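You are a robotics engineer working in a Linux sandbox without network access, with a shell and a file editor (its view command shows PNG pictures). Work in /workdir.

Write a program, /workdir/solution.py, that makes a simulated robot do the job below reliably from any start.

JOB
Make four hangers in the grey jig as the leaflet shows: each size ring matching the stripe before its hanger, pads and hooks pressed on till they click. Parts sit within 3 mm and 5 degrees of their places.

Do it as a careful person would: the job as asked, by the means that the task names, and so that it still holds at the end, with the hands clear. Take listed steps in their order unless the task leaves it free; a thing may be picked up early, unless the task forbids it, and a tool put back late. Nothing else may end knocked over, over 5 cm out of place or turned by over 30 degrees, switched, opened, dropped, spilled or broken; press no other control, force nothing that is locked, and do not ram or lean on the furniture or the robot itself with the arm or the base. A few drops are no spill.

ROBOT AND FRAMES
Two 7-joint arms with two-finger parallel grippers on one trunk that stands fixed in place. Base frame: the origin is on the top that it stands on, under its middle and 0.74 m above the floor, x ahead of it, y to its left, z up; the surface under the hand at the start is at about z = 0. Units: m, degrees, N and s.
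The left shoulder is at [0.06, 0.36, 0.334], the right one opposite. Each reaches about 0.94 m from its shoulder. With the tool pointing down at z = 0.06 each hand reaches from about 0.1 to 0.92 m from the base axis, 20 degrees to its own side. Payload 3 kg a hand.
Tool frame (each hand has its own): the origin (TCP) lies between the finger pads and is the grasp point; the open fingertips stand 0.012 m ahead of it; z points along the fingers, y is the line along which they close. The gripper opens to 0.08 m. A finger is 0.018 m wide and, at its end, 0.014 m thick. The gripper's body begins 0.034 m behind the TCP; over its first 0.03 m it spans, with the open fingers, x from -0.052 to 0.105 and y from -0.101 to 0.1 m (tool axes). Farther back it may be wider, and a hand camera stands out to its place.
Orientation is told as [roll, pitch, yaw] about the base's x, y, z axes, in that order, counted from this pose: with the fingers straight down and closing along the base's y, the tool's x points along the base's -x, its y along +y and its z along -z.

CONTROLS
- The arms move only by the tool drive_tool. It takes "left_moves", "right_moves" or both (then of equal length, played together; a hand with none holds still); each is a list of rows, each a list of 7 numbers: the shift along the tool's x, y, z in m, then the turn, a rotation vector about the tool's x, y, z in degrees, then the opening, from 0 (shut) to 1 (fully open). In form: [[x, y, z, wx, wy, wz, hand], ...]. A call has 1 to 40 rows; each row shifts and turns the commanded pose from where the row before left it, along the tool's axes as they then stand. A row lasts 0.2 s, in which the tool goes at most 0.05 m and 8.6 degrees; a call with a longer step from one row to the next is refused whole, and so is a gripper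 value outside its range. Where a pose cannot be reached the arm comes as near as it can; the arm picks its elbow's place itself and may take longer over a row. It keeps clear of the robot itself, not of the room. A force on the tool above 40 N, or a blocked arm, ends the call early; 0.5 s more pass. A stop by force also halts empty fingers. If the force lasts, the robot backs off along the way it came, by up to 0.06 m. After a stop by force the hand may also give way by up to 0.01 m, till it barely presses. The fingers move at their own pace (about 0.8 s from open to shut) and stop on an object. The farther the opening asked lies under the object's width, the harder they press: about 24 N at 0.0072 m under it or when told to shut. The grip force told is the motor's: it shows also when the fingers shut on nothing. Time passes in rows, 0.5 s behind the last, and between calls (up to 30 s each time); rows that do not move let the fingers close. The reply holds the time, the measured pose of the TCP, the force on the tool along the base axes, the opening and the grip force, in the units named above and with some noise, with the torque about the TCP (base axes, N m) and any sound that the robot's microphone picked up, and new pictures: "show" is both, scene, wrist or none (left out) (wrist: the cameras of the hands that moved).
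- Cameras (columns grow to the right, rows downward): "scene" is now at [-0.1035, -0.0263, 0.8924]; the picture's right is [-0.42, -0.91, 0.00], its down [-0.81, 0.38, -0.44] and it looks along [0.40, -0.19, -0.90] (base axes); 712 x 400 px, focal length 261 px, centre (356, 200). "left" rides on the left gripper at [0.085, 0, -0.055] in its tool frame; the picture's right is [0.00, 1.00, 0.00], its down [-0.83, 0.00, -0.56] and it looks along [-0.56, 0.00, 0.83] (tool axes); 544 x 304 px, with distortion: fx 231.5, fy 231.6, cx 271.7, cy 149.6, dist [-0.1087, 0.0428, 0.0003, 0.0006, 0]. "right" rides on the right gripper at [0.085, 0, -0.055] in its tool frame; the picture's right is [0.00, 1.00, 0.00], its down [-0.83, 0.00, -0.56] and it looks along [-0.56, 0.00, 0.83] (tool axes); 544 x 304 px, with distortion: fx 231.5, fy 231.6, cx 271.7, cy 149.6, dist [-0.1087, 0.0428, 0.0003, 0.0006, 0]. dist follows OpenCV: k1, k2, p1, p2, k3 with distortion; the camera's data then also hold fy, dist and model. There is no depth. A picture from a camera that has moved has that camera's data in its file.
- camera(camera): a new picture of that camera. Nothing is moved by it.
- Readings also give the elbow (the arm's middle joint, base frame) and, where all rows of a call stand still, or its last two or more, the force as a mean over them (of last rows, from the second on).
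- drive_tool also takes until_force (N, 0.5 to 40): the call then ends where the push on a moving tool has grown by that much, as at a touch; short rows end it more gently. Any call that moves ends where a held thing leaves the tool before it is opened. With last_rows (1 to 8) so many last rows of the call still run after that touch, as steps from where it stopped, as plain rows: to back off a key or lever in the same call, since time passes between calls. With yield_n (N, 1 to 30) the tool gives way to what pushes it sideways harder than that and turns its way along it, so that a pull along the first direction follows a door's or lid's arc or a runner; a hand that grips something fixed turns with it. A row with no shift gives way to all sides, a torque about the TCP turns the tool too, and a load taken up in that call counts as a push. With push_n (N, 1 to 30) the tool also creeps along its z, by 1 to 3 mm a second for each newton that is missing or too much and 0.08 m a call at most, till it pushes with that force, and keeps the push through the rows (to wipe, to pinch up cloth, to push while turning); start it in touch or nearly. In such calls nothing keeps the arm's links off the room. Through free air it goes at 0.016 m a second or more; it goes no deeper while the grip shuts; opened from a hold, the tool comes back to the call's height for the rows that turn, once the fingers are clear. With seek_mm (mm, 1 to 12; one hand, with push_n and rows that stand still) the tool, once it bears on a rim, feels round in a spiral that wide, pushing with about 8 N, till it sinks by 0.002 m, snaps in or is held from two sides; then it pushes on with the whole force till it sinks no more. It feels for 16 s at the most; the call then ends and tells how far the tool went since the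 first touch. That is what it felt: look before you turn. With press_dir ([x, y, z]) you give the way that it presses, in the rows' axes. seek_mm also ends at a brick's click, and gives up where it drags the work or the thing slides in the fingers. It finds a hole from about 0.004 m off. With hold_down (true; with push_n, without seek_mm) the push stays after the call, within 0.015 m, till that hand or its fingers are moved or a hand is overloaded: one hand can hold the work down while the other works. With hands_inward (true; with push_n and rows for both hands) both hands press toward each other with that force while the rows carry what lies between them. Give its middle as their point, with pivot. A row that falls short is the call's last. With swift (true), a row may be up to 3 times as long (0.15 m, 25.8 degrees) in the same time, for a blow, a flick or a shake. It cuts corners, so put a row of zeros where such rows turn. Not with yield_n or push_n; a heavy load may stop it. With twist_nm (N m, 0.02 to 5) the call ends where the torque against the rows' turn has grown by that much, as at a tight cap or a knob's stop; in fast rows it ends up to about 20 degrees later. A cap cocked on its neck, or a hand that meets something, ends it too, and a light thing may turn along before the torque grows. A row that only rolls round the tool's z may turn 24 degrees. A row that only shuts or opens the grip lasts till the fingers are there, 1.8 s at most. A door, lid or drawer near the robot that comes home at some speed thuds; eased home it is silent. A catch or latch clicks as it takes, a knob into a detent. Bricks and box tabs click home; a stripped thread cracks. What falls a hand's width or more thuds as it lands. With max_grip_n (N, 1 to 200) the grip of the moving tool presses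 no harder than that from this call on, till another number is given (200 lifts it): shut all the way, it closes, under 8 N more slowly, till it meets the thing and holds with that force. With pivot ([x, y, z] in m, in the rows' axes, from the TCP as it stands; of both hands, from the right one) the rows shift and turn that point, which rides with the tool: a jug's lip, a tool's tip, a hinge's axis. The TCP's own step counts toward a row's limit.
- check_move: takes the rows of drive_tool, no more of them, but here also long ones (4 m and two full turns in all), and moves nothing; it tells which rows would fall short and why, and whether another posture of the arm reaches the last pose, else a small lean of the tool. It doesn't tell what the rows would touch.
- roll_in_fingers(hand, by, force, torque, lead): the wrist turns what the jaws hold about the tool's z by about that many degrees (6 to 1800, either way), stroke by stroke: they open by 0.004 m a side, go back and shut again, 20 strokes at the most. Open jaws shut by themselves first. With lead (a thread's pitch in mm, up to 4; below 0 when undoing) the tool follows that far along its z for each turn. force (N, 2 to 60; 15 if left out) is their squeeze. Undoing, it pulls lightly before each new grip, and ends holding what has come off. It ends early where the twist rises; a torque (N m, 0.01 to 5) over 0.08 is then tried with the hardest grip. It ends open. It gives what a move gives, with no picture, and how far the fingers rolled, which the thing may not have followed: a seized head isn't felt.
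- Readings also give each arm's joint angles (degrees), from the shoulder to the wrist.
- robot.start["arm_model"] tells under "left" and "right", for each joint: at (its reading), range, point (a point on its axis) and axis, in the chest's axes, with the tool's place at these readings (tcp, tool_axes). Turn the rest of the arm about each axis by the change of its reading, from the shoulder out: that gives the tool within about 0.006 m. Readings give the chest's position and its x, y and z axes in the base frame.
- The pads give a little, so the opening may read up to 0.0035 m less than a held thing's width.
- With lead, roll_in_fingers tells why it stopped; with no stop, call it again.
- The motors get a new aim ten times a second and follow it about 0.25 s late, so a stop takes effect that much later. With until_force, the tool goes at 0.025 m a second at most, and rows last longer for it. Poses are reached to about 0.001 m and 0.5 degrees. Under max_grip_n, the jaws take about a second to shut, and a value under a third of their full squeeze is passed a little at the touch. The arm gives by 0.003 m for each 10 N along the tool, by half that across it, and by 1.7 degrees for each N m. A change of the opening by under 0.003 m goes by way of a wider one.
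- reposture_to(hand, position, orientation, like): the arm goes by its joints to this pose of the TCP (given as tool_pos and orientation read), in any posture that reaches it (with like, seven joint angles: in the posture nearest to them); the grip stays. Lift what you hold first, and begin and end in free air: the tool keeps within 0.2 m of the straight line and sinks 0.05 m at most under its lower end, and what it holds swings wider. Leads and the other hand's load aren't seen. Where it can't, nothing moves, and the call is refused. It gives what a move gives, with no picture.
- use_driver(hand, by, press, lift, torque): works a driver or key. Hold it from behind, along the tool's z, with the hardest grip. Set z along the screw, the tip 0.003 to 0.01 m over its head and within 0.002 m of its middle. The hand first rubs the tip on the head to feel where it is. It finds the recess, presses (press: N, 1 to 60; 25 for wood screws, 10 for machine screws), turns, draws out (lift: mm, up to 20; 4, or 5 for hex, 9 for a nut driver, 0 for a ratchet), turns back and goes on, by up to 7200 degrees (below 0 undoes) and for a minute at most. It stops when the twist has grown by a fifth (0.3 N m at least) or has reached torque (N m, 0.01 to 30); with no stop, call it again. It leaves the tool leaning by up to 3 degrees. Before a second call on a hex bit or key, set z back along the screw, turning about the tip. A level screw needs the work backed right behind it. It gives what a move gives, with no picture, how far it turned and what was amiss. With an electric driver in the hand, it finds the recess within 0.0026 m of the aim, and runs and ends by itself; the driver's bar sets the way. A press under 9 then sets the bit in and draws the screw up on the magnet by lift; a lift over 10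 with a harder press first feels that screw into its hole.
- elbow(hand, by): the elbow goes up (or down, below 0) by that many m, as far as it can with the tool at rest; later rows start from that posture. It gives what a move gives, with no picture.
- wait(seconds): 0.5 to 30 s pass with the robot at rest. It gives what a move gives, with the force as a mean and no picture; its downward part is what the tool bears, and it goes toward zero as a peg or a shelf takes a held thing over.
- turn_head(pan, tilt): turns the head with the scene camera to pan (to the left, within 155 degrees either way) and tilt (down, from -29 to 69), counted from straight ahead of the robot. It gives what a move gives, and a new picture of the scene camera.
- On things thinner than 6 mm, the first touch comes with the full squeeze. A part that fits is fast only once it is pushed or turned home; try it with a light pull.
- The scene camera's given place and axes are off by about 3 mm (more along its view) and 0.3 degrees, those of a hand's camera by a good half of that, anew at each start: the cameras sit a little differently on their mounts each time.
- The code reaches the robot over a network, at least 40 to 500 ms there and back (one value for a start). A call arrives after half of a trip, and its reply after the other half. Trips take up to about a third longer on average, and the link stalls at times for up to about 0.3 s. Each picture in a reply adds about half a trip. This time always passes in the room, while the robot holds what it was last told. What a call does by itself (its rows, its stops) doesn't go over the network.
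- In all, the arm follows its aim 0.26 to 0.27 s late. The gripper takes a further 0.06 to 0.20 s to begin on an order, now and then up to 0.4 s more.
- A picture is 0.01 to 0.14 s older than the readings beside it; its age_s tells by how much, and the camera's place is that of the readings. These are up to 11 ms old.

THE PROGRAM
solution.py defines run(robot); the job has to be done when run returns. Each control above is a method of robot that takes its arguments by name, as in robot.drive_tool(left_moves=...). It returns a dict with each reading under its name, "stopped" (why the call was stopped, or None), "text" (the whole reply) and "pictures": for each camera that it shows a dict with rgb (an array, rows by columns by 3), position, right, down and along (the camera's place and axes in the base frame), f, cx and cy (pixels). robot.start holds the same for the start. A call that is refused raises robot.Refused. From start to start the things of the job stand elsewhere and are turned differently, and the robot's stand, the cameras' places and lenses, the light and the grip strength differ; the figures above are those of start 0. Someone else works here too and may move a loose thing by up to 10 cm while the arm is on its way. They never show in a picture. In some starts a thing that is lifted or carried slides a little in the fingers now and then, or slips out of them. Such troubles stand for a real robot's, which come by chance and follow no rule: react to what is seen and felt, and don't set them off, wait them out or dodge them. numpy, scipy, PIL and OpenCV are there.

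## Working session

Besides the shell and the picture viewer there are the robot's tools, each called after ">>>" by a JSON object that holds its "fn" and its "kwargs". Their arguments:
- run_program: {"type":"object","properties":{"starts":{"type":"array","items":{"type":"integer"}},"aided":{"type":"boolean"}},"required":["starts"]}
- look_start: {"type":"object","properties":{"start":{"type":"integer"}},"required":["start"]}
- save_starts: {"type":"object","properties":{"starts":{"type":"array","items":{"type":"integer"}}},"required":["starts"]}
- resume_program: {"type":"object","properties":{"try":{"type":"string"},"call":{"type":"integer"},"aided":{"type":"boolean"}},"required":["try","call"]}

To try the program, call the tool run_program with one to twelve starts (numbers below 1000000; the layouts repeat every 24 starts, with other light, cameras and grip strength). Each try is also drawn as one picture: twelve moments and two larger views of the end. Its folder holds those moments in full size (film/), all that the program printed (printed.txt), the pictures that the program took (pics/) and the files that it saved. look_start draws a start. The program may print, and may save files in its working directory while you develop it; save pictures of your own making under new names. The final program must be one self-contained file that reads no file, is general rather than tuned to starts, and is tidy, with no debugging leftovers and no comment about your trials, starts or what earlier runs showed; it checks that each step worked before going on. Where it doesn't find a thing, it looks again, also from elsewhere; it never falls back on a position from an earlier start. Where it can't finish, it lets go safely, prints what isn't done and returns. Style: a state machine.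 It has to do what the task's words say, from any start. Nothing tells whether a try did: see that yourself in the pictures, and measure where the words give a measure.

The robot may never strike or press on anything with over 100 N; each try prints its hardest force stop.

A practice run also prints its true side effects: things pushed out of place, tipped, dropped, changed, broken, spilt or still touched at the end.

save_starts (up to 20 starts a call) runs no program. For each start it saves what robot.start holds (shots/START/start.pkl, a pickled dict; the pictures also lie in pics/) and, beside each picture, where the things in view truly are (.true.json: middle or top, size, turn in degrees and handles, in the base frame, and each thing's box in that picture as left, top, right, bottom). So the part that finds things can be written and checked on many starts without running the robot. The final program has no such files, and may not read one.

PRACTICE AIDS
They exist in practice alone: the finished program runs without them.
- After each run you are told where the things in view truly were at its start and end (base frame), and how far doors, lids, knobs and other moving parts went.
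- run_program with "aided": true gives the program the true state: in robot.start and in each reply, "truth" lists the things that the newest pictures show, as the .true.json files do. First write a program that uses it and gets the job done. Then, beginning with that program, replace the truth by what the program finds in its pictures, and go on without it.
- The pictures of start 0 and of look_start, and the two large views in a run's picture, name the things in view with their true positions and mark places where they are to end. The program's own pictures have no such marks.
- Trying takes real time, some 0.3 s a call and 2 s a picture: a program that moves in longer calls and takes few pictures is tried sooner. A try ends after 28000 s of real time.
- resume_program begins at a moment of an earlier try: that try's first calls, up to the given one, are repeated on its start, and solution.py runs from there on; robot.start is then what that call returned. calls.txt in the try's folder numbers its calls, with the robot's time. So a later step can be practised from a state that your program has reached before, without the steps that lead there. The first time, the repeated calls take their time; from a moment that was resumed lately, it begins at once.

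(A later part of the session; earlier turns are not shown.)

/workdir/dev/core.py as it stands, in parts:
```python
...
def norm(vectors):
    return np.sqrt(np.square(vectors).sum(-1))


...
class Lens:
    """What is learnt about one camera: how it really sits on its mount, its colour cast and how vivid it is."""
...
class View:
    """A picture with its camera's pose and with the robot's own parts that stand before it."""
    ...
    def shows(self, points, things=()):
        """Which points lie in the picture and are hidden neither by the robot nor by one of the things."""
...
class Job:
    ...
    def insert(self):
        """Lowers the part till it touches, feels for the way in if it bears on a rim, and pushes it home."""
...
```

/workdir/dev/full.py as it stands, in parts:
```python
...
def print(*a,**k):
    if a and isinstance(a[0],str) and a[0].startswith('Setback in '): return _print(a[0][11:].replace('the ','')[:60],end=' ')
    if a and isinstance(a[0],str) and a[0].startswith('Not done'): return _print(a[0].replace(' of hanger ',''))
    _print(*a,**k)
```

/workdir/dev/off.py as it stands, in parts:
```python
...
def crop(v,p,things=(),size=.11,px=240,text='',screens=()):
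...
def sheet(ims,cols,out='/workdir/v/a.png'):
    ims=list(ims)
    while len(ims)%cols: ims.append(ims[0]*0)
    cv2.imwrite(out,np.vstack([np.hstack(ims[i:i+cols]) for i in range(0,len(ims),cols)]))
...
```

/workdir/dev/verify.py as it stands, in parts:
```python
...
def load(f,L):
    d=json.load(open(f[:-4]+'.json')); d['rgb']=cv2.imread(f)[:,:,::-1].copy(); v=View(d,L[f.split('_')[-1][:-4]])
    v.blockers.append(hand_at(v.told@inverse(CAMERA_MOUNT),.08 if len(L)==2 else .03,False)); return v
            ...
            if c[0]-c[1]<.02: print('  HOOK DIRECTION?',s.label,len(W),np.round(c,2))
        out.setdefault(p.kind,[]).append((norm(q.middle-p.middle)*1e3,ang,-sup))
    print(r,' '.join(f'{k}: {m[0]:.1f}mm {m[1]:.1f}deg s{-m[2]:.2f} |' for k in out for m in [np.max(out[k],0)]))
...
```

>>> {"fn": "run_program", "kwargs": {"starts": [342,337,338,339,340,341,346,353,355,357,358,359], "aided": false}}

```text
start 342: the program ran to its end; ended at 1593 s after 874 calls; force stops 0; side effects: none; picture: runs/048_start342/film.png
truly, at the start (base frame, m): white hanger body middle [0.302, 0.245, 0.051], turned -90.0 degrees; yellow size ring middle [0.231, 0.403, 0.006], turned -44.0 degrees; white hanger body middle [0.346, 0.245, 0.051], turned -90.0 degrees; red size ring middle [0.213, 0.121, 0.011], turned -85.0 degrees; white hanger body middle [0.39, 0.245, 0.051], turned -90.0 degrees; green size ring middle [0.163, 0.395, 0.006], turned 68.0 degrees; white hanger body middle [0.434, 0.245, 0.051], turned -90.0 degrees; blue size ring middle [0.168, 0.045, 0.006], turned -14.0 degrees; grey shoulder pad middle [0.348, -0.369, 0.017], turned 61.0 degrees; grey shoulder pad middle [0.465, -0.541, 0.009], turned -20.0 degrees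; grey shoulder pad middle [0.168, -0.34, 0.009], turned 83.0 degrees; grey shoulder pad middle [0.213, -0.25, 0.012], turned 102.0 degrees; black swivel hook middle [0.174, -0.162, 0.035], turned -72.0 degrees; grey shoulder pad middle [0.444, -0.254, 0.016], turned -8.0 degrees; grey shoulder pad middle [0.362, -0.299, 0.017], turned 92.0 degrees; grey shoulder pad middle [0.42, -0.355, 0.017], turned -3.0 degrees
truly, at the end (base frame, m): white hanger body middle [0.251, -0.06, 0.055], turned -90.0 degrees; yellow size ring middle [0.251, -0.059, 0.08], turned -64.0 degrees; white hanger body middle [0.307, -0.06, 0.055], turned -90.0 degrees; red size ring middle [0.307, -0.061, 0.08], turned -76.0 degrees; white hanger body middle [0.363, -0.06, 0.055], turned -90.0 degrees; green size ring middle [0.363, -0.06, 0.08], turned 118.0 degrees; white hanger body middle [0.419, -0.061, 0.055], turned -90.0 degrees; blue size ring middle [0.419, -0.06, 0.08], turned -5.0 degrees; grey shoulder pad middle [0.251, 0.04, 0.039], turned 90.0 degrees; grey shoulder pad middle [0.307, -0.16, 0.039], turned 90.0 degrees; black swivel hook middle [0.251, -0.06, 0.121], turned -90.0 degrees; grey shoulder pad middle [0.251, -0.16, 0.039], turned 91.0 degrees; grey shoulder pad middle [0.363, 0.04, 0.039], turned 91.0 degrees; black swivel hook middle [0.307, -0.06, 0.121], turned -89.0 degrees; grey shoulder pad middle [0.307, 0.04, 0.039], turned -90.0 degrees; grey shoulder pad middle [0.419, -0.161, 0.039], turned 90.0 degrees
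All four hangers are made.

start 337: the program ran to its end; ended at 1154 s after 656 calls; force stops 0; side effects: none; picture: runs/048_start337/film.png
truly, at the start (base frame, m): white hanger body middle [0.302, 0.445, 0.051], turned -90.0 degrees; white hanger body middle [0.346, 0.445, 0.051], turned -90.0 degrees; white hanger body middle [0.39, 0.445, 0.051], turned -90.0 degrees; green size ring middle [0.152, 0.143, 0.006], turned 102.0 degrees; white hanger body middle [0.434, 0.445, 0.051], turned -90.0 degrees; blue size ring middle [0.296, 0.604, 0.006], turned 8.0 degrees; grey shoulder pad middle [0.357, -0.172, 0.017], turned 29.0 degrees; grey shoulder pad middle [0.453, -0.253, 0.014], turned 12.0 degrees; black swivel hook middle [0.333, -0.352, 0.035], turned -165.0 degrees; grey shoulder pad middle [0.316, -0.091, 0.017], turned -17.0 degrees; grey shoulder pad middle [0.189, -0.125, 0.009], turned 71.0 degrees; black swivel hook middle [0.305, -0.256, 0.043], turned -112.0 degrees; grey shoulder pad middle [0.17, -0.047, 0.009], turned -124.0 degrees; grey shoulder pad middle [0.455, -0.039, 0.011], turned -101.0 degrees; black swivel hook middle [0.381, -0.252, 0.043], turned 85.0 degrees; grey shoulder pad middle [0.438, -0.129, 0.017], turned -40.0 degrees
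truly, at the end (base frame, m): white hanger body middle [0.251, 0.14, 0.055], turned -90.0 degrees; yellow size ring middle [0.251, 0.14, 0.08], turned -123.0 degrees; white hanger body middle [0.307, 0.14, 0.055], turned -90.0 degrees; red size ring middle [0.307, 0.141, 0.08], turned -106.0 degrees; white hanger body middle [0.362, 0.14, 0.055], turned -90.0 degrees; green size ring middle [0.363, 0.141, 0.08], turned 161.0 degrees; white hanger body middle [0.419, 0.141, 0.055], turned -90.0 degrees; blue size ring middle [0.419, 0.14, 0.08], turned -30.0 degrees; grey shoulder pad middle [0.362, 0.04, 0.039], turned -90.0 degrees; grey shoulder pad middle [0.307, 0.04, 0.039], turned 89.0 degrees; black swivel hook middle [0.362, 0.14, 0.121], turned -90.0 degrees; grey shoulder pad middle [0.362, 0.24, 0.039], turned -90.0 degrees; grey shoulder pad middle [0.418, 0.241, 0.039], turned 90.0 degrees; black swivel hook middle [0.419, 0.141, 0.121], turned -90.0 degrees; grey shoulder pad middle [0.419, 0.041, 0.039], turned 90.0 degrees; grey shoulder pad middle [0.251, 0.04, 0.039], turned -90.0 degrees
Setback in pick: the pad is not where it was
Setback in inspect: no pad is to be seen where it was
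All four hangers are made.

start 338: the program ran to its end; ended at 1623 s after 874 calls; force stops 0; side effects: none; picture: runs/048_start338/film.png
truly, at the start (base frame, m): white hanger body middle [0.302, 0.145, 0.051], turned -90.0 degrees; yellow size ring middle [0.292, 0.305, 0.006], turned 55.0 degrees; white hanger body middle [0.346, 0.145, 0.051], turned -90.0 degrees; red size ring middle [0.481, 0.183, 0.006], turned -140.0 degrees; white hanger body middle [0.39, 0.145, 0.051], turned -90.0 degrees; green size ring middle [0.163, 0.054, 0.006], turned 26.0 degrees; white hanger body middle [0.434, 0.145, 0.051], turned -90.0 degrees; blue size ring middle [0.241, 0.227, 0.014], turned -81.0 degrees; black swivel hook middle [0.381, -0.331, 0.043], turned -147.0 degrees; grey shoulder pad middle [0.137, -0.198, 0.009], turned -41.0 degrees; grey shoulder pad middle [0.37, -0.43, 0.017], turned 130.0 degrees; grey shoulder pad middle [0.47, -0.568, 0.009], turned 94.0 degrees; grey shoulder pad middle [0.444, -0.416, 0.016], turned 50.0 degrees; black swivel hook middle [0.274, -0.672, 0.035], turned 31.0 degrees; grey shoulder pad middle [0.382, -0.66, 0.009], turned -169.0 degrees; grey shoulder pad middle [0.282, -0.489, 0.017], turned -118.0 degrees
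truly, at the end (base frame, m): white hanger body middle [0.251, -0.16, 0.055], turned -90.0 degrees; yellow size ring middle [0.251, -0.16, 0.08], turned 62.0 degrees; white hanger body middle [0.307, -0.16, 0.055], turned -90.0 degrees; red size ring middle [0.306, -0.161, 0.08], turned -170.0 degrees; white hanger body middle [0.363, -0.16, 0.055], turned -90.0 degrees; green size ring middle [0.363, -0.16, 0.08], turned 26.0 degrees; white hanger body middle [0.419, -0.16, 0.055], turned -90.0 degrees; blue size ring middle [0.42, -0.161, 0.08], turned -93.0 degrees; grey shoulder pad middle [0.307, -0.26, 0.039], turned -90.0 degrees; grey shoulder pad middle [0.251, -0.26, 0.039], turned 90.0 degrees; black swivel hook middle [0.251, -0.16, 0.121], turned -90.0 degrees; grey shoulder pad middle [0.419, -0.06, 0.039], turned -90.0 degrees; grey shoulder pad middle [0.363, -0.06, 0.039], turned 90.0 degrees; black swivel hook middle [0.419, -0.16, 0.121], turned -90.0 degrees; grey shoulder pad middle [0.307, -0.06, 0.039], turned -90.0 degrees; grey shoulder pad middle [0.251, -0.06, 0.039], turned 90.0 degrees
All four hangers are made.

start 339: the program ran to its end; ended at 1297 s after 736 calls; force stops 0; side effects: none; picture: runs/048_start339/film.png
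truly, at the start (base frame, m): white hanger body middle [0.302, 0.145, 0.051], turned -90.0 degrees; yellow size ring middle [0.468, 0.157, 0.014], turned -86.0 degrees; white hanger body middle [0.346, 0.145, 0.051], turned -90.0 degrees; red size ring middle [0.194, 0.067, 0.006], turned -67.0 degrees; white hanger body middle [0.39, 0.145, 0.051], turned -90.0 degrees; green size ring middle [0.182, -0.123, 0.006], turned 152.0 degrees; white hanger body middle [0.434, 0.145, 0.051], turned -90.0 degrees; blue size ring middle [0.144, 0.146, 0.006], turned -22.0 degrees; grey shoulder pad middle [0.303, -0.534, 0.017], turned -179.0 degrees; grey shoulder pad middle [0.143, -0.21, 0.009], turned 139.0 degrees; black swivel hook middle [0.277, -0.645, 0.006], turned 160.0 degrees; grey shoulder pad middle [0.332, -0.374, 0.017], turned 63.0 degrees; black swivel hook middle [0.484, -0.575, 0.035], turned 89.0 degrees; grey shoulder pad middle [0.447, -0.439, 0.015], turned 130.0 degrees; black swivel hook middle [0.33, -0.487, 0.043], turned 92.0 degrees; grey shoulder pad middle [0.263, -0.481, 0.017], turned -159.0 degrees
truly, at the end (base frame, m): white hanger body middle [0.251, -0.159, 0.055], turned -90.0 degrees; yellow size ring middle [0.251, -0.159, 0.08], turned -143.0 degrees; white hanger body middle [0.307, -0.16, 0.055], turned -90.0 degrees; red size ring middle [0.307, -0.161, 0.08], turned -65.0 degrees; white hanger body middle [0.363, -0.16, 0.055], turned -90.0 degrees; green size ring middle [0.363, -0.16, 0.08], turned 155.0 degrees; white hanger body middle [0.419, -0.16, 0.055], turned -90.0 degrees; blue size ring middle [0.418, -0.16, 0.08], turned -19.0 degrees; grey shoulder pad middle [0.363, -0.06, 0.039], turned 90.0 degrees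; grey shoulder pad middle [0.419, -0.06, 0.039], turned 90.0 degrees; black swivel hook middle [0.419, -0.16, 0.121], turned -90.0 degrees; grey shoulder pad middle [0.251, -0.059, 0.039], turned 90.0 degrees; grey shoulder pad middle [0.307, -0.06, 0.039], turned -91.0 degrees; black swivel hook middle [0.251, -0.159, 0.121], turned -90.0 degrees; grey shoulder pad middle [0.251, -0.259, 0.039], turned 90.0 degrees; grey shoulder pad middle [0.307, -0.26, 0.039], turned -90.0 degrees
Setback in pick: the pad is not where it was
Setback in inspect: no pad is to be seen where it was
Setback in pick: the right arm cannot reach down
All four hangers are made.

start 340: the program ran to its end; ended at 1742 s after 854 calls; force stops 0; side effects: none; picture: runs/048_start340/film.png
truly, at the start (base frame, m): white hanger body middle [0.302, 0.145, 0.051], turned -90.0 degrees; yellow size ring middle [0.174, -0.003, 0.006], turned 31.0 degrees; white hanger body middle [0.346, 0.145, 0.051], turned -90.0 degrees; red size ring middle [0.094, 0.115, 0.006], turned -38.0 degrees; white hanger body middle [0.39, 0.145, 0.051], turned -90.0 degrees; green size ring middle [0.21, 0.19, 0.01], turned -16.0 degrees; white hanger body middle [0.434, 0.145, 0.051], turned -90.0 degrees; blue size ring middle [0.135, 0.164, 0.006], turned -26.0 degrees; grey shoulder pad middle [0.182, -0.238, 0.009], turned -46.0 degrees; grey shoulder pad middle [0.448, -0.57, 0.012], turned -103.0 degrees; black swivel hook middle [0.356, -0.449, 0.043], turned 114.0 degrees; grey shoulder pad middle [0.371, -0.604, 0.017], turned 135.0 degrees; grey shoulder pad middle [0.29, -0.51, 0.017], turned -123.0 degrees; grey shoulder pad middle [0.42, -0.443, 0.017], turned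 -16.0 degrees; grey shoulder pad middle [0.327, -0.677, 0.009], turned 13.0 degrees; black swivel hook middle [0.438, -0.335, 0.043], turned -108.0 degrees
truly, at the end (base frame, m): white hanger body middle [0.251, -0.159, 0.055], turned -90.0 degrees; yellow size ring middle [0.251, -0.159, 0.08], turned 4.0 degrees; white hanger body middle [0.307, -0.16, 0.055], turned -90.0 degrees; red size ring middle [0.307, -0.16, 0.08], turned -31.0 degrees; white hanger body middle [0.363, -0.16, 0.055], turned -90.0 degrees; green size ring middle [0.363, -0.159, 0.08], turned -19.0 degrees; white hanger body middle [0.419, -0.16, 0.055], turned -90.0 degrees; blue size ring middle [0.419, -0.161, 0.08], turned -27.0 degrees; grey shoulder pad middle [0.418, -0.06, 0.039], turned -90.0 degrees; grey shoulder pad middle [0.251, -0.259, 0.039], turned -90.0 degrees; black swivel hook middle [0.363, -0.16, 0.121], turned -90.0 degrees; grey shoulder pad middle [0.307, -0.26, 0.039], turned -90.0 degrees; grey shoulder pad middle [0.363, -0.26, 0.039], turned 90.0 degrees; black swivel hook middle [0.419, -0.16, 0.121], turned -89.0 degrees; grey shoulder pad middle [0.419, -0.26, 0.039], turned -90.0 degrees; grey shoulder pad middle [0.307, -0.06, 0.039], turned -90.0 degrees
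Setback in pick: the ring is not where it was
Setback in inspect: no ring is to be seen where it was
All four hangers are made.

start 341: the program ran to its end; ended at 1467 s after 779 calls; force stops 0; side effects: none; picture: runs/048_start341/film.png
truly, at the start (base frame, m): white hanger body middle [0.302, 0.345, 0.051], turned -90.0 degrees; yellow size ring middle [0.487, 0.355, 0.01], turned -90.0 degrees; white hanger body middle [0.346, 0.345, 0.051], turned -90.0 degrees; white hanger body middle [0.39, 0.345, 0.051], turned -90.0 degrees; green size ring middle [0.181, -0.028, 0.006], turned -37.0 degrees; white hanger body middle [0.434, 0.345, 0.051], turned -90.0 degrees; blue size ring middle [0.243, 0.243, 0.014], turned 93.0 degrees; grey shoulder pad middle [0.359, -0.193, 0.017], turned 66.0 degrees; grey shoulder pad middle [0.281, -0.475, 0.009], turned 37.0 degrees; black swivel hook middle [0.083, -0.04, 0.035], turned 130.0 degrees; grey shoulder pad middle [0.25, -0.338, 0.017], turned -3.0 degrees; grey shoulder pad middle [0.15, -0.164, 0.009], turned 52.0 degrees; black swivel hook middle [0.467, -0.233, 0.035], turned -28.0 degrees; grey shoulder pad middle [0.35, -0.323, 0.017], turned -10.0 degrees; black swivel hook middle [0.425, -0.476, 0.035], turned -53.0 degrees; grey shoulder pad middle [0.338, -0.384, 0.017], turned -110.0 degrees
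truly, at the end (base frame, m): white hanger body middle [0.251, 0.04, 0.055], turned -90.0 degrees; yellow size ring middle [0.251, 0.04, 0.08], turned -161.0 degrees; white hanger body middle [0.307, 0.04, 0.055], turned -90.0 degrees; red size ring middle [0.307, 0.04, 0.08], turned -176.0 degrees; white hanger body middle [0.363, 0.04, 0.055], turned -90.0 degrees; green size ring middle [0.362, 0.04, 0.08], turned -13.0 degrees; white hanger body middle [0.419, 0.04, 0.055], turned -90.0 degrees; blue size ring middle [0.419, 0.04, 0.08], turned 68.0 degrees; grey shoulder pad middle [0.307, 0.14, 0.039], turned 90.0 degrees; grey shoulder pad middle [0.419, 0.14, 0.039], turned 90.0 degrees; black swivel hook middle [0.251, 0.04, 0.121], turned -90.0 degrees; grey shoulder pad middle [0.419, -0.06, 0.039], turned -90.0 degrees; grey shoulder pad middle [0.363, -0.06, 0.039], turned -90.0 degrees; black swivel hook middle [0.307, 0.04, 0.121], turned -90.0 degrees; grey shoulder pad middle [0.251, 0.14, 0.039], turned 89.0 degrees; grey shoulder pad middle [0.362, 0.14, 0.039], turned 90.0 degrees
Setback in inspect: no pad is to be seen where it was
All four hangers are made.

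start 346: the program ran to its end; ended at 1488 s after 790 calls; force stops 0; side effects: none; picture: runs/048_start346/film.png
truly, at the start (base frame, m): white hanger body middle [0.302, 0.245, 0.051], turned -90.0 degrees; yellow size ring middle [0.181, 0.243, 0.006], turned -141.0 degrees; white hanger body middle [0.346, 0.245, 0.051], turned -90.0 degrees; white hanger body middle [0.39, 0.245, 0.051], turned -90.0 degrees; green size ring middle [0.148, 0.095, 0.006], turned 156.0 degrees; white hanger body middle [0.434, 0.245, 0.051], turned -90.0 degrees; blue size ring middle [0.192, 0.3, 0.006], turned -126.0 degrees; grey shoulder pad middle [0.452, -0.415, 0.014], turned 33.0 degrees; grey shoulder pad middle [0.376, -0.5, 0.017], turned 35.0 degrees; grey shoulder pad middle [0.464, -0.485, 0.009], turned -24.0 degrees; grey shoulder pad middle [0.256, -0.269, 0.017], turned 118.0 degrees; black swivel hook middle [0.282, -0.55, 0.035], turned 7.0 degrees; grey shoulder pad middle [0.159, -0.245, 0.009], turned -90.0 degrees; grey shoulder pad middle [0.175, -0.312, 0.009], turned -40.0 degrees; black swivel hook middle [0.361, -0.396, 0.043], turned -172.0 degrees; grey shoulder pad middle [0.443, -0.346, 0.016], turned 151.0 degrees
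truly, at the end (base frame, m): white hanger body middle [0.251, -0.061, 0.055], turned -90.0 degrees; yellow size ring middle [0.251, -0.06, 0.08], turned -169.0 degrees; white hanger body middle [0.307, -0.06, 0.055], turned -90.0 degrees; red size ring middle [0.307, -0.06, 0.08], turned -26.0 degrees; white hanger body middle [0.363, -0.06, 0.055], turned -90.0 degrees; green size ring middle [0.363, -0.059, 0.08], turned 155.0 degrees; white hanger body middle [0.419, -0.06, 0.055], turned -90.0 degrees; blue size ring middle [0.419, -0.06, 0.08], turned -134.0 degrees; grey shoulder pad middle [0.251, -0.161, 0.039], turned -90.0 degrees; grey shoulder pad middle [0.363, -0.16, 0.039], turned 90.0 degrees; black swivel hook middle [0.363, -0.06, 0.121], turned -90.0 degrees; grey shoulder pad middle [0.25, 0.039, 0.039], turned -91.0 degrees; grey shoulder pad middle [0.418, 0.04, 0.039], turned 90.0 degrees; black swivel hook middle [0.307, -0.06, 0.121], turned -90.0 degrees; grey shoulder pad middle [0.306, 0.04, 0.039], turned -90.0 degrees; grey shoulder pad middle [0.419, -0.16, 0.039], turned -90.0 degrees
Setback in pick: the pad is not where it was
Setback in inspect: no pad is to be seen where it was
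Setback in pick: the left arm has no free path
All four hangers are made.

start 353: the program ran to its end; ended at 1378 s after 696 calls; force stops 0; side effects: none; picture: runs/048_start353/film.png
truly, at the start (base frame, m): white hanger body middle [0.302, 0.445, 0.051], turned -90.0 degrees; yellow size ring middle [0.104, 0.196, 0.006], turned -102.0 degrees; white hanger body middle [0.346, 0.445, 0.051], turned -90.0 degrees; white hanger body middle [0.39, 0.445, 0.051], turned -90.0 degrees; green size ring middle [0.194, 0.273, 0.006], turned 80.0 degrees; white hanger body middle [0.434, 0.445, 0.051], turned -90.0 degrees; grey shoulder pad middle [0.054, -0.213, 0.009], turned 50.0 degrees; grey shoulder pad middle [0.159, 0.128, 0.009], turned -147.0 degrees; black swivel hook middle [0.167, -0.161, 0.035], turned -110.0 degrees; grey shoulder pad middle [0.256, -0.169, 0.017], turned -21.0 degrees; grey shoulder pad middle [0.318, -0.165, 0.017], turned 164.0 degrees; black swivel hook middle [0.433, -0.142, 0.043], turned -91.0 degrees; grey shoulder pad middle [0.377, -0.173, 0.017], turned -129.0 degrees; grey shoulder pad middle [0.294, -0.392, 0.009], turned 135.0 degrees; black swivel hook middle [0.419, -0.395, 0.035], turned 137.0 degrees; grey shoulder pad middle [0.364, -0.041, 0.017], turned -78.0 degrees
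truly, at the end (base frame, m): white hanger body middle [0.251, 0.141, 0.055], turned 90.0 degrees; yellow size ring middle [0.251, 0.141, 0.08], turned -108.0 degrees; white hanger body middle [0.307, 0.14, 0.055], turned -90.0 degrees; red size ring middle [0.307, 0.139, 0.08], turned -124.0 degrees; white hanger body middle [0.363, 0.141, 0.055], turned -90.0 degrees; green size ring middle [0.363, 0.14, 0.08], turned 84.0 degrees; white hanger body middle [0.418, 0.141, 0.055], turned -90.0 degrees; blue size ring middle [0.419, 0.14, 0.08], turned -103.0 degrees; grey shoulder pad middle [0.418, 0.241, 0.039], turned 90.0 degrees; grey shoulder pad middle [0.307, 0.24, 0.039], turned -90.0 degrees; black swivel hook middle [0.418, 0.141, 0.121], turned -90.0 degrees; grey shoulder pad middle [0.363, 0.041, 0.039], turned -90.0 degrees; grey shoulder pad middle [0.419, 0.041, 0.039], turned 90.0 degrees; black swivel hook middle [0.251, 0.141, 0.121], turned -90.0 degrees; grey shoulder pad middle [0.363, 0.241, 0.039], turned -90.0 degrees; grey shoulder pad middle [0.307, 0.04, 0.039], turned 90.0 degrees
Setback in carry: stopped (right hand): the held thing left the tool; the commanded pose is now the measured one
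Setback in inspect: no pad is to be seen where it was
All four hangers are made.

start 355: the program ran to its end; ended at 1492 s after 804 calls; force stops 0; side effects: none; picture: runs/048_start355/film.png
truly, at the start (base frame, m): white hanger body middle [0.298, 0.148, 0.051], turned -92.0 degrees; yellow size ring middle [0.128, 0.105, 0.006], turned 8.0 degrees; white hanger body middle [0.342, 0.146, 0.051], turned -92.0 degrees; red size ring middle [0.041, 0.109, 0.006], turned 88.0 degrees; white hanger body middle [0.386, 0.144, 0.051], turned -92.0 degrees; green size ring middle [0.234, 0.187, 0.014], turned -32.0 degrees; white hanger body middle [0.43, 0.142, 0.051], turned -92.0 degrees; blue size ring middle [0.177, 0.06, 0.006], turned -118.0 degrees; grey shoulder pad middle [0.182, -0.171, 0.009], turned -79.0 degrees; grey shoulder pad middle [0.177, -0.365, 0.009], turned -148.0 degrees; black swivel hook middle [0.467, -0.472, 0.035], turned -174.0 degrees; grey shoulder pad middle [0.39, -0.548, 0.017], turned -142.0 degrees; grey shoulder pad middle [0.349, -0.378, 0.017], turned 103.0 degrees; black swivel hook middle [0.156, -0.252, 0.035], turned -22.0 degrees; grey shoulder pad middle [0.334, -0.513, 0.017], turned 12.0 degrees; grey shoulder pad middle [0.436, -0.658, 0.009], turned 28.0 degrees
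truly, at the end (base frame, m): white hanger body middle [0.251, -0.16, 0.055], turned -90.0 degrees; yellow size ring middle [0.251, -0.161, 0.08], turned -110.0 degrees; white hanger body middle [0.307, -0.159, 0.055], turned -90.0 degrees; red size ring middle [0.308, -0.159, 0.08], turned 79.0 degrees; white hanger body middle [0.363, -0.16, 0.055], turned -90.0 degrees; green size ring middle [0.363, -0.16, 0.08], turned -37.0 degrees; white hanger body middle [0.419, -0.16, 0.055], turned -90.0 degrees; blue size ring middle [0.419, -0.161, 0.08], turned -105.0 degrees; grey shoulder pad middle [0.363, -0.26, 0.039], turned -90.0 degrees; grey shoulder pad middle [0.251, -0.26, 0.039], turned 90.0 degrees; black swivel hook middle [0.419, -0.16, 0.121], turned -90.0 degrees; grey shoulder pad middle [0.363, -0.06, 0.039], turned -90.0 degrees; grey shoulder pad middle [0.419, -0.06, 0.039], turned 90.0 degrees; black swivel hook middle [0.363, -0.16, 0.121], turned -90.0 degrees; grey shoulder pad middle [0.307, -0.059, 0.039], turned -90.0 degrees; grey shoulder pad middle [0.307, -0.259, 0.039], turned -91.0 degrees
Setback in pick: the pad is not where it was
Setback in inspect: no pad is to be seen where it was
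Setback in pick: the left arm cannot reach down
All four hangers are made.

start 357: the program ran to its end; ended at 1396 s after 775 calls; force stops 0; side effects: none; picture: runs/048_start357/film.png
truly, at the start (base frame, m): white hanger body middle [0.302, 0.445, 0.051], turned -90.0 degrees; white hanger body middle [0.346, 0.445, 0.051], turned -90.0 degrees; white hanger body middle [0.39, 0.445, 0.051], turned -90.0 degrees; green size ring middle [0.476, 0.517, 0.011], turned 84.0 degrees; white hanger body middle [0.434, 0.445, 0.051], turned -90.0 degrees; grey shoulder pad middle [0.231, -0.247, 0.017], turned -137.0 degrees; grey shoulder pad middle [0.397, -0.094, 0.017], turned -93.0 degrees; black swivel hook middle [0.476, -0.316, 0.035], turned 27.0 degrees; grey shoulder pad middle [0.191, -0.34, 0.009], turned -131.0 degrees; grey shoulder pad middle [0.409, -0.152, 0.017], turned -149.0 degrees; black swivel hook middle [0.162, -0.133, 0.035], turned -65.0 degrees; grey shoulder pad middle [0.355, -0.338, 0.009], turned -167.0 degrees; grey shoulder pad middle [0.457, -0.045, 0.012], turned 134.0 degrees; black swivel hook middle [0.267, -0.362, 0.035], turned -96.0 degrees; grey shoulder pad middle [0.268, -0.13, 0.017], turned -158.0 degrees; grey shoulder pad middle [0.348, -0.13, 0.017], turned 75.0 degrees
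truly, at the end (base frame, m): white hanger body middle [0.251, 0.141, 0.055], turned -90.0 degrees; yellow size ring middle [0.251, 0.141, 0.08], turned 113.0 degrees; white hanger body middle [0.307, 0.141, 0.055], turned -90.0 degrees; red size ring middle [0.307, 0.141, 0.08], turned -117.0 degrees; white hanger body middle [0.363, 0.14, 0.055], turned -90.0 degrees; green size ring middle [0.363, 0.141, 0.08], turned -50.0 degrees; white hanger body middle [0.419, 0.14, 0.055], turned -90.0 degrees; blue size ring middle [0.419, 0.14, 0.08], turned -70.0 degrees; grey shoulder pad middle [0.307, 0.041, 0.039], turned 90.0 degrees; grey shoulder pad middle [0.307, 0.241, 0.039], turned -90.0 degrees; black swivel hook middle [0.363, 0.14, 0.121], turned -90.0 degrees; grey shoulder pad middle [0.251, 0.041, 0.039], turned 90.0 degrees; grey shoulder pad middle [0.364, 0.24, 0.039], turned -89.0 degrees; black swivel hook middle [0.251, 0.141, 0.121], turned -90.0 degrees; grey shoulder pad middle [0.363, 0.04, 0.039], turned -90.0 degrees; grey shoulder pad middle [0.251, 0.241, 0.039], turned 90.0 degrees
Setback in pick: the ring is not where it was
Setback in inspect: no ring is to be seen where it was
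All four hangers are made.

start 358: the program ran to its end; ended at 1665 s after 805 calls; force stops 0; side effects: none; picture: runs/048_start358/film.png
truly, at the start (base frame, m): white hanger body middle [0.302, 0.345, 0.051], turned -90.0 degrees; yellow size ring middle [0.263, 0.514, 0.006], turned 94.0 degrees; white hanger body middle [0.346, 0.345, 0.051], turned -90.0 degrees; red size ring middle [0.487, 0.402, 0.01], turned 84.0 degrees; white hanger body middle [0.39, 0.345, 0.051], turned -90.0 degrees; green size ring middle [0.191, 0.263, 0.006], turned -122.0 degrees; white hanger body middle [0.434, 0.345, 0.051], turned -90.0 degrees; blue size ring middle [0.363, 0.544, 0.006], turned 53.0 degrees; grey shoulder pad middle [0.322, -0.198, 0.017], turned -72.0 degrees; grey shoulder pad middle [0.465, -0.204, 0.009], turned -149.0 degrees; black swivel hook middle [0.484, -0.289, 0.035], turned 78.0 degrees; grey shoulder pad middle [0.342, -0.482, 0.009], turned 75.0 degrees; grey shoulder pad middle [0.348, -0.37, 0.017], turned 38.0 degrees; black swivel hook middle [0.181, -0.325, 0.006], turned -92.0 degrees; grey shoulder pad middle [0.168, -0.155, 0.009], turned 21.0 degrees; grey shoulder pad middle [0.362, -0.298, 0.017], turned -159.0 degrees
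truly, at the end (base frame, m): white hanger body middle [0.251, 0.04, 0.055], turned -90.0 degrees; yellow size ring middle [0.251, 0.041, 0.08], turned 127.0 degrees; white hanger body middle [0.307, 0.041, 0.055], turned -90.0 degrees; red size ring middle [0.307, 0.041, 0.08], turned 82.0 degrees; white hanger body middle [0.363, 0.04, 0.055], turned -90.0 degrees; green size ring middle [0.363, 0.04, 0.08], turned -110.0 degrees; white hanger body middle [0.419, 0.041, 0.055], turned -90.0 degrees; blue size ring middle [0.419, 0.041, 0.08], turned 23.0 degrees; grey shoulder pad middle [0.363, -0.06, 0.039], turned -91.0 degrees; grey shoulder pad middle [0.251, 0.14, 0.039], turned 90.0 degrees; black swivel hook middle [0.251, 0.04, 0.121], turned -90.0 degrees; grey shoulder pad middle [0.307, -0.059, 0.039], turned 90.0 degrees; grey shoulder pad middle [0.419, -0.059, 0.039], turned 89.0 degrees; black swivel hook middle [0.363, 0.04, 0.121], turned -89.0 degrees; grey shoulder pad middle [0.362, 0.14, 0.039], turned 90.0 degrees; grey shoulder pad middle [0.307, 0.141, 0.039], turned -90.0 degrees
All four hangers are made.

start 359: the program ran to its end; ended at 1669 s after 810 calls; force stops 0; side effects: none; picture: runs/048_start359/film.png
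truly, at the start (base frame, m): white hanger body middle [0.302, 0.245, 0.051], turned -90.0 degrees; yellow size ring middle [0.156, -0.119, 0.006], turned 58.0 degrees; white hanger body middle [0.346, 0.245, 0.051], turned -90.0 degrees; red size ring middle [0.109, 0.195, 0.006], turned -147.0 degrees; white hanger body middle [0.39, 0.245, 0.051], turned -90.0 degrees; green size ring middle [0.367, 0.435, 0.006], turned 39.0 degrees; white hanger body middle [0.434, 0.245, 0.051], turned -90.0 degrees; blue size ring middle [0.086, 0.252, 0.006], turned 80.0 degrees; grey shoulder pad middle [0.453, -0.404, 0.014], turned 165.0 degrees; grey shoulder pad middle [0.312, -0.388, 0.017], turned -152.0 degrees; black swivel hook middle [0.091, -0.051, 0.035], turned 133.0 degrees; grey shoulder pad middle [0.4, -0.567, 0.009], turned 1.0 degrees; grey shoulder pad middle [0.303, -0.564, 0.009], turned -32.0 degrees; black swivel hook middle [0.455, -0.288, 0.035], turned -4.0 degrees; grey shoulder pad middle [0.467, -0.539, 0.009], turned 135.0 degrees; grey shoulder pad middle [0.358, -0.5, 0.017], turned -81.0 degrees
truly, at the end (base frame, m): white hanger body middle [0.251, -0.06, 0.055], turned -90.0 degrees; yellow size ring middle [0.251, -0.06, 0.08], turned 62.0 degrees; white hanger body middle [0.363, -0.06, 0.055], turned -90.0 degrees; red size ring middle [0.306, -0.06, 0.08], turned -155.0 degrees; white hanger body middle [0.307, -0.06, 0.055], turned -90.0 degrees; green size ring middle [0.362, -0.06, 0.08], turned 28.0 degrees; white hanger body middle [0.419, -0.06, 0.055], turned -90.0 degrees; blue size ring middle [0.419, -0.059, 0.08], turned 95.0 degrees; grey shoulder pad middle [0.251, 0.04, 0.039], turned 90.0 degrees; grey shoulder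 pad middle [0.419, 0.04, 0.039], turned -90.0 degrees; black swivel hook middle [0.363, -0.06, 0.121], turned -90.0 degrees; grey shoulder pad middle [0.307, 0.04, 0.039], turned -91.0 degrees; grey shoulder pad middle [0.363, 0.04, 0.039], turned -90.0 degrees; black swivel hook middle [0.307, -0.06, 0.121], turned -90.0 degrees; grey shoulder pad middle [0.251, -0.16, 0.039], turned -90.0 degrees; grey shoulder pad middle [0.419, -0.16, 0.039], turned -90.0 degrees
Setback in lift: stopped in row 3 (right hand): the held thing left the tool; the commanded pose is now the measured one
Setback in pick: the fingers did not close on the hook as planned
Setback in inspect: no hook is to be seen where it was
All four hangers are made.
```

```bash
cd /workdir/dev; export OMP_NUM_THREADS=1 OPENBLAS_NUM_THREADS=1; python verify.py 048; cmp ../solution.py ../runs/048_start342/solution.py && echo same; cd ..; grep -n -i "open(\|pickle\|imread\|truth\|start [0-9]\|trial\|debug\|practice" solution.py; grep -n "^ *#" solution.py | cut -c1-140
```

```text
048_start337 body: 1.4mm 0.5deg s0.70 | pad: 1.3mm 1.9deg s0.63 | ring: 1.2mm 0.5deg s0.47 | hook: 0.9mm 1.3deg s0.67 |
048_start338 body: 1.5mm 1.0deg s0.64 | pad: 1.2mm 2.6deg s0.60 | ring: 1.5mm 0.9deg s0.53 | hook: 1.0mm 1.0deg s0.65 |
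048_start339 body: 1.4mm 0.6deg s0.62 | pad: 1.7mm 2.0deg s0.54 | ring: 1.2mm 1.2deg s0.41 | hook: 1.7mm 1.6deg s0.56 |
048_start340 body: 1.6mm 0.8deg s0.63 | pad: 1.5mm 2.7deg s0.58 | ring: 1.0mm 1.1deg s0.45 | hook: 1.3mm 1.2deg s0.62 |
048_start341 body: 1.3mm 0.8deg s0.60 | pad: 1.6mm 2.7deg s0.62 | ring: 1.1mm 0.7deg s0.49 | hook: 1.0mm 1.3deg s0.67 |
048_start342 body: 1.3mm 0.3deg s0.43 | pad: 3.1mm 2.0deg s0.42 | ring: 1.1mm 0.7deg s0.45 | hook: 1.5mm 1.6deg s0.65 |
  HOOK DIRECTION? hook of hanger 1 2 [0.12 0.13]
048_start346 body: 1.3mm 0.4deg s0.57 | pad: 2.0mm 2.1deg s0.41 | ring: 1.2mm 0.6deg s0.36 | hook: 1.0mm 1.7deg s0.35 |
048_start353 body: 0.8mm 0.7deg s0.63 | pad: 1.4mm 2.4deg s0.54 | ring: 1.5mm 0.7deg s0.38 | hook: 1.0mm 1.7deg s0.58 |
048_start355 body: 1.4mm 0.7deg s0.66 | pad: 2.3mm 2.7deg s0.59 | ring: 1.2mm 0.9deg s0.41 | hook: 1.2mm 0.9deg s0.60 |
  HOOK DIRECTION? hook of hanger 1 2 [0.19 0.21]
048_start357 body: 1.6mm 0.9deg s0.62 | pad: 2.4mm 2.1deg s0.48 | ring: 1.2mm 0.4deg s0.28 | hook: 2.6mm 2.3deg s0.41 |
048_start358 body: 1.4mm 0.8deg s0.61 | pad: 1.2mm 2.1deg s0.62 | ring: 1.3mm 0.8deg s0.53 | hook: 0.8mm 0.8deg s0.70 |
048_start359 body: 1.4mm 0.8deg s0.55 | pad: 1.6mm 1.9deg s0.63 | ring: 1.3mm 1.6deg s0.48 | hook: 1.2mm 1.2deg s0.63 |
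same
20:# ---------------------------------------------------------------------------------------------------- geometry
231:# ------------------------------------------------------------------------- the kit, the station and the hand (mm)
262:# Places on a body. A hook in its place lies in the body's plane, its tip to the left as on the leaflet.
268:# The jig's frame lies on the table under its middle; x runs from each stripe to its slot.
289:# The table top and the room round it, in the jig's frame.
301:# The robot's fixed parts: the head's post, and an arm's column with the room that a held part and a hand leave it.
309:# The robot insists on this much extra room round its arms.
336:# The hand camera's place and axes (right, down, along) in the tool's frame.
340:# ------------------------------------------------------------------------------------------------ arm kinematics
347:# Balls that cover the links: joint frame (7 is the tool's), x, y, z, radius.
466:# ---------------------------------------------------------------------------------------------------- pictures
574:# ------------------------------------------------------------------------------------------ the model of the room
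708:# ------------------------------------------------------------------------------------ fitting shapes to pictures
806:# ------------------------------------------------------------------------------------------- finding the station
912:# --------------------------------------------------------------------------------------------- finding the parts
917:# The point by which a small part shows on a map of the table, and its turns about x and y when it rests level or leans.
1353:# -------------------------------------------------------------------------------------------------------- arms
1397:    # Planning.
1513:    # Moving.
1688:# ------------------------------------------------------------------------------------------------ grasp planning
1696:# So near to an arm's column a hand can hardly get at a part, and so far from it with ease.
1699:# A body that slides such a part out starts this far behind it, and its tip reaches past the part's middle by so much.
1703:# The turns (degrees) that a part may have in its seat, each with its cost.
2075:# ------------------------------------------------------------------------------------------------------- the job
2131:    # What the states share.
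2291:    # The states.
```

View /workdir/v/a.png

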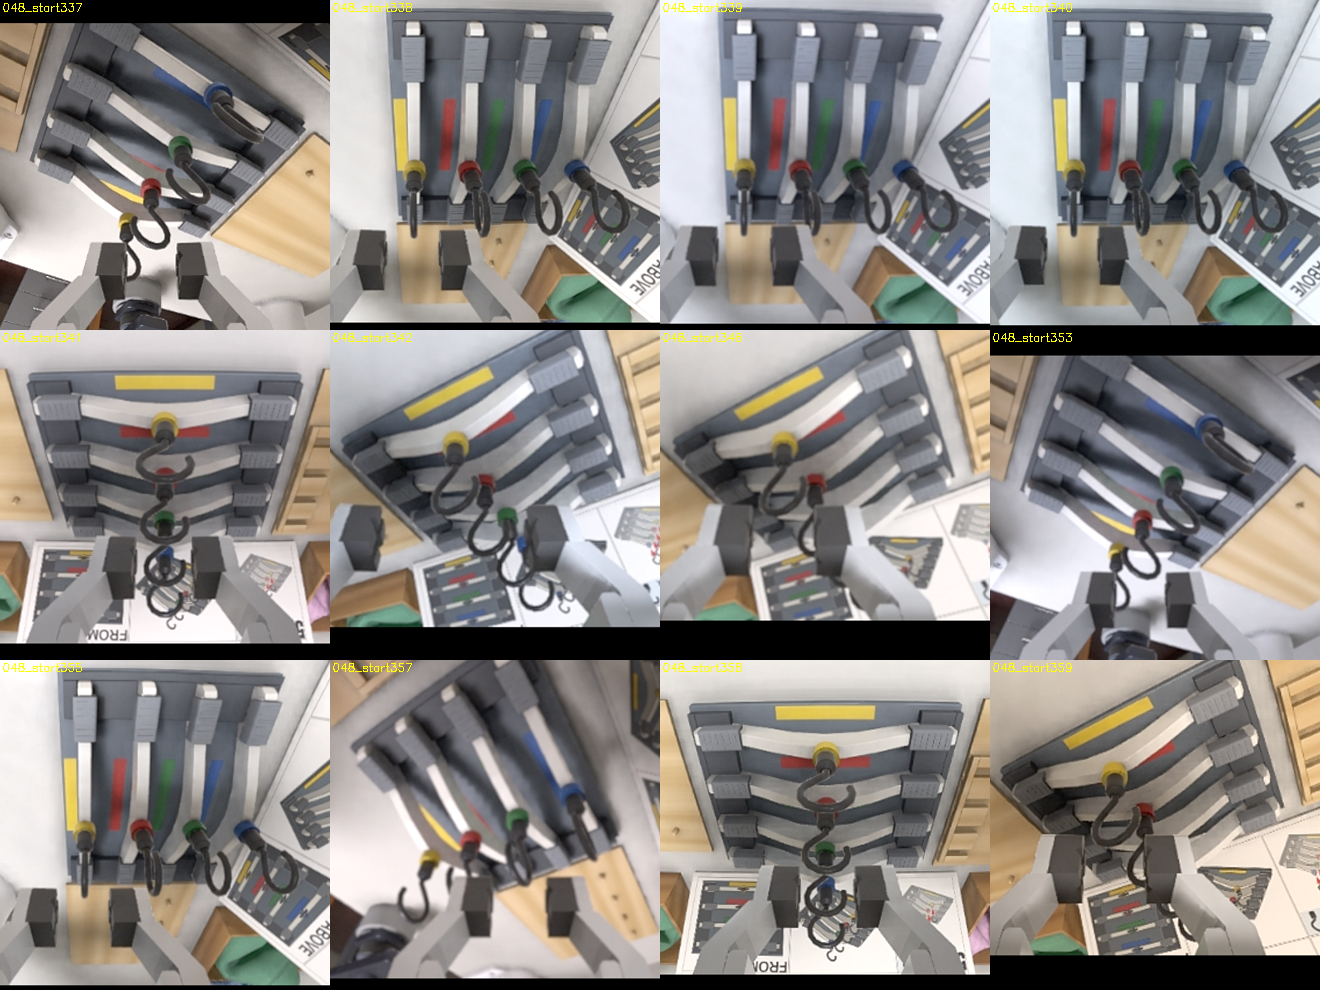

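```bash
cd /workdir/dev; export OMP_NUM_THREADS=1 OPENBLAS_NUM_THREADS=1; sed "s|        out.setdefault|        if p.kind=='pad': print(s.label,np.round(p.middle,4),np.round((q.middle-p.middle)*1e3,1),round(sup,2))\n        out.setdefault|" verify.py > /tmp/v2.py; PYTHONPATH=. python /tmp/v2.py 048_start342; cat > /tmp/t.py <<'EOF'
import sys; sys.path.insert(0,'/workdir/dev')
from off import *
import json
ims=[]
for r,y in (('048_start346',-.06),('048_start357',.14)):
    F=sorted((f for f in glob.glob(f'/workdir/runs/{r}/pics/*.png') if 'scene' not in f and '/000_' not in f),key=lambda f:int(os.path.basename(f).split('_')[0]))
    p=np.array([.419,y,.125]); L=[]
    for f in F[-30:]:
        d=json.load(open(f[:-4]+'.json')); d['rgb']=cv2.imread(f)[:,:,::-1].copy(); v=View(d,Lens())
        if v.shows(p[None]).all() and norm(v.eye-p)<.4:
            L.append(crop(v,p-.02*X,size=.2,px=260,text=r[-3:]+' '+os.path.basename(f)[:-4]))
    L=L[-6:]; ims+=L+[L[0]*0]*(6-len(L))
sheet(ims,6,'/workdir/v/b.png')
EOF
python /tmp/t.py; for s in 342 346 357; do tail -5 ../runs/048_start$s/calls.txt | tr '\n' ';'; echo; done
```

```text
856 1583.0 s reposture_to;857 1583.1 s camera;858 1589.3 s reposture_to;859 1589.4 s camera;860 1593.3 s reposture_to;
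779 1477.2 s reposture_to;780 1477.5 s camera;781 1484.0 s reposture_to;782 1484.2 s camera;783 1488.3 s reposture_to;
763 1387.8 s reposture_to;764 1387.9 s camera;765 1392.8 s reposture_to;766 1392.8 s camera;767 1395.9 s reposture_to;Traceback (most recent call last):
  File "/tmp/v2.py", line 2, in <module>
    from off import *
  File "/workdir/dev/off.py", line 1, in <module>
    from full import *
  File "/workdir/dev/full.py", line 14, in <module>
    import cv2
ModuleNotFoundError: No module named 'cv2'
```

View /workdir/v/b.png

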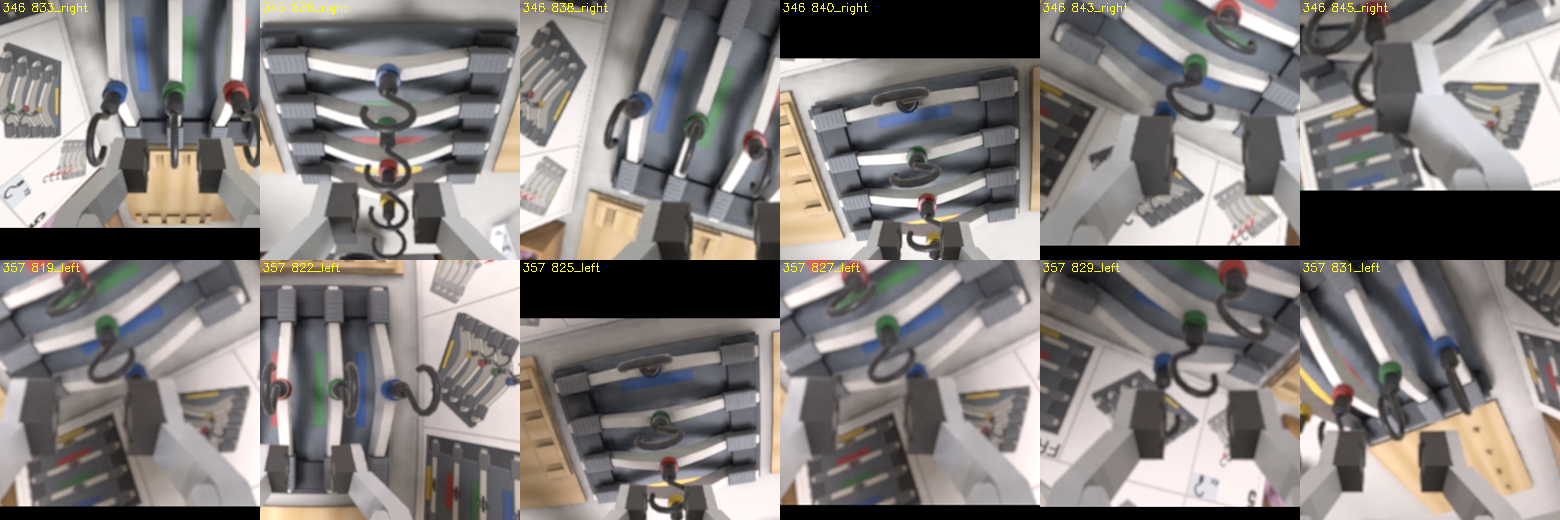

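```bash
cd /workdir; cmp solution.py runs/048_start342/solution.py && echo same; cp /tmp/v2.py dev/v2.py; cd dev; timeout 500 python v2.py 048_start342 2>&1 | tail -40; ls ../runs/048_start342; tail -5 ../runs/048_start342/calls.txt
```

```text
same
pad of hanger 1 [0.419 0.04  0.038] [ 2.7 -0.9  1.4] 0.42
pad of hanger 1 [ 0.419 -0.16   0.038] [-1.   0.2  0.4] 0.59
pad of hanger 2 [0.363 0.04  0.038] [-0.   0.5 -0.8] 0.64
pad of hanger 2 [ 0.363 -0.16   0.038] [-0.3  0.8 -0.8] 0.64
pad of hanger 3 [0.307 0.04  0.038] [-0.5 -0.4 -0.9] 0.65
pad of hanger 3 [ 0.307 -0.16   0.038] [-0.4 -0.4 -1. ] 0.6
pad of hanger 4 [0.251 0.04  0.038] [-0.2  0.7 -1.3] 0.69
pad of hanger 4 [ 0.251 -0.16   0.038] [-0.4  0.9 -0.9] 0.64
048_start342 body: 1.3mm 0.3deg s0.43 | pad: 3.1mm 2.0deg s0.42 | ring: 1.1mm 0.7deg s0.45 | hook: 1.5mm 1.6deg s0.65 |
calls.txt
film
film.png
pics
printed.txt
solution.py
856 1583.0 s reposture_to
857 1583.1 s camera
858 1589.3 s reposture_to
859 1589.4 s camera
860 1593.3 s reposture_to
```

```bash
cd /workdir; cp solution.py /tmp/final_048.py; ls runs/048_start342/pics | tail -12; for f in $(ls runs/048_start342/pics/*.json | tail -6); do echo $f; python -c "
import json,sys
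d=json.load(open('$f')); print({k:d[k] for k in d if k in ('position','along','right')})"; done; tail -8 runs/048_start342/printed.txt; grep -n "def park\|def go_home\|def rest\|PARK\|def inspect\|def review" solution.py | head -20
```

```text
922_right.json
922_right.png
924_right.json
924_right.png
926_right.json
926_right.png
928_right.json
928_right.png
931_right.json
931_right.png
933_right.json
933_right.png
runs/048_start342/pics/922_right.json
{'position': [0.3071, -0.1895, 0.2452], 'right': [-1.0, -0.0027, 0.0017], 'along': [-0.0031, 0.5646, -0.8254]}
runs/048_start342/pics/924_right.json
{'position': [0.3355, -0.1587, 0.3338], 'right': [-1.0, -0.0013, 0.0023], 'along': [-0.0027, 0.3308, -0.9437]}
runs/048_start342/pics/926_right.json
{'position': [0.4204, -0.1099, 0.3338], 'right': [-0.4979, -0.8673, -0.0012], 'along': [-0.2852, 0.1651, -0.9441]}
runs/048_start342/pics/928_right.json
{'position': [0.2603, -0.0739, 0.2673], 'right': [-0.1756, 0.9845, 0.0017], 'along': [0.3221, 0.059, -0.9449]}
runs/048_start342/pics/931_right.json
{'position': [0.1191, 0.0153, 0.2786], 'right': [0.4973, 0.8676, -0.0002], 'along': [0.49, -0.281, -0.8252]}
runs/048_start342/pics/933_right.json
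{'position': [0.4024, -0.0604, 0.2783], 'right': [-0.0018, -1.0, -0.0017], 'along': [-0.5631, 0.0024, -0.8265]}
All four hangers are made.
1358:PARKED = np.array([-35.0, -62, 0, 150, 0, 96, 0])
1414:        other = self.other.kinematics.balls(PARKED if beside is None else beside)
1473:        found += [np.r_[end[0] + end[2], PARKED[1:6], last] for end in ends for last in (end[6], 0)] + [PARKED]
1496:        bends = (self.detour(goal) or self.detour(PARKED)) if winding else []
1574:    def park(self):
1575:        if abs(self.joints - PARKED).max() > 5:
1576:            self.travel(PARKED)
2339:    def inspect(self):
```

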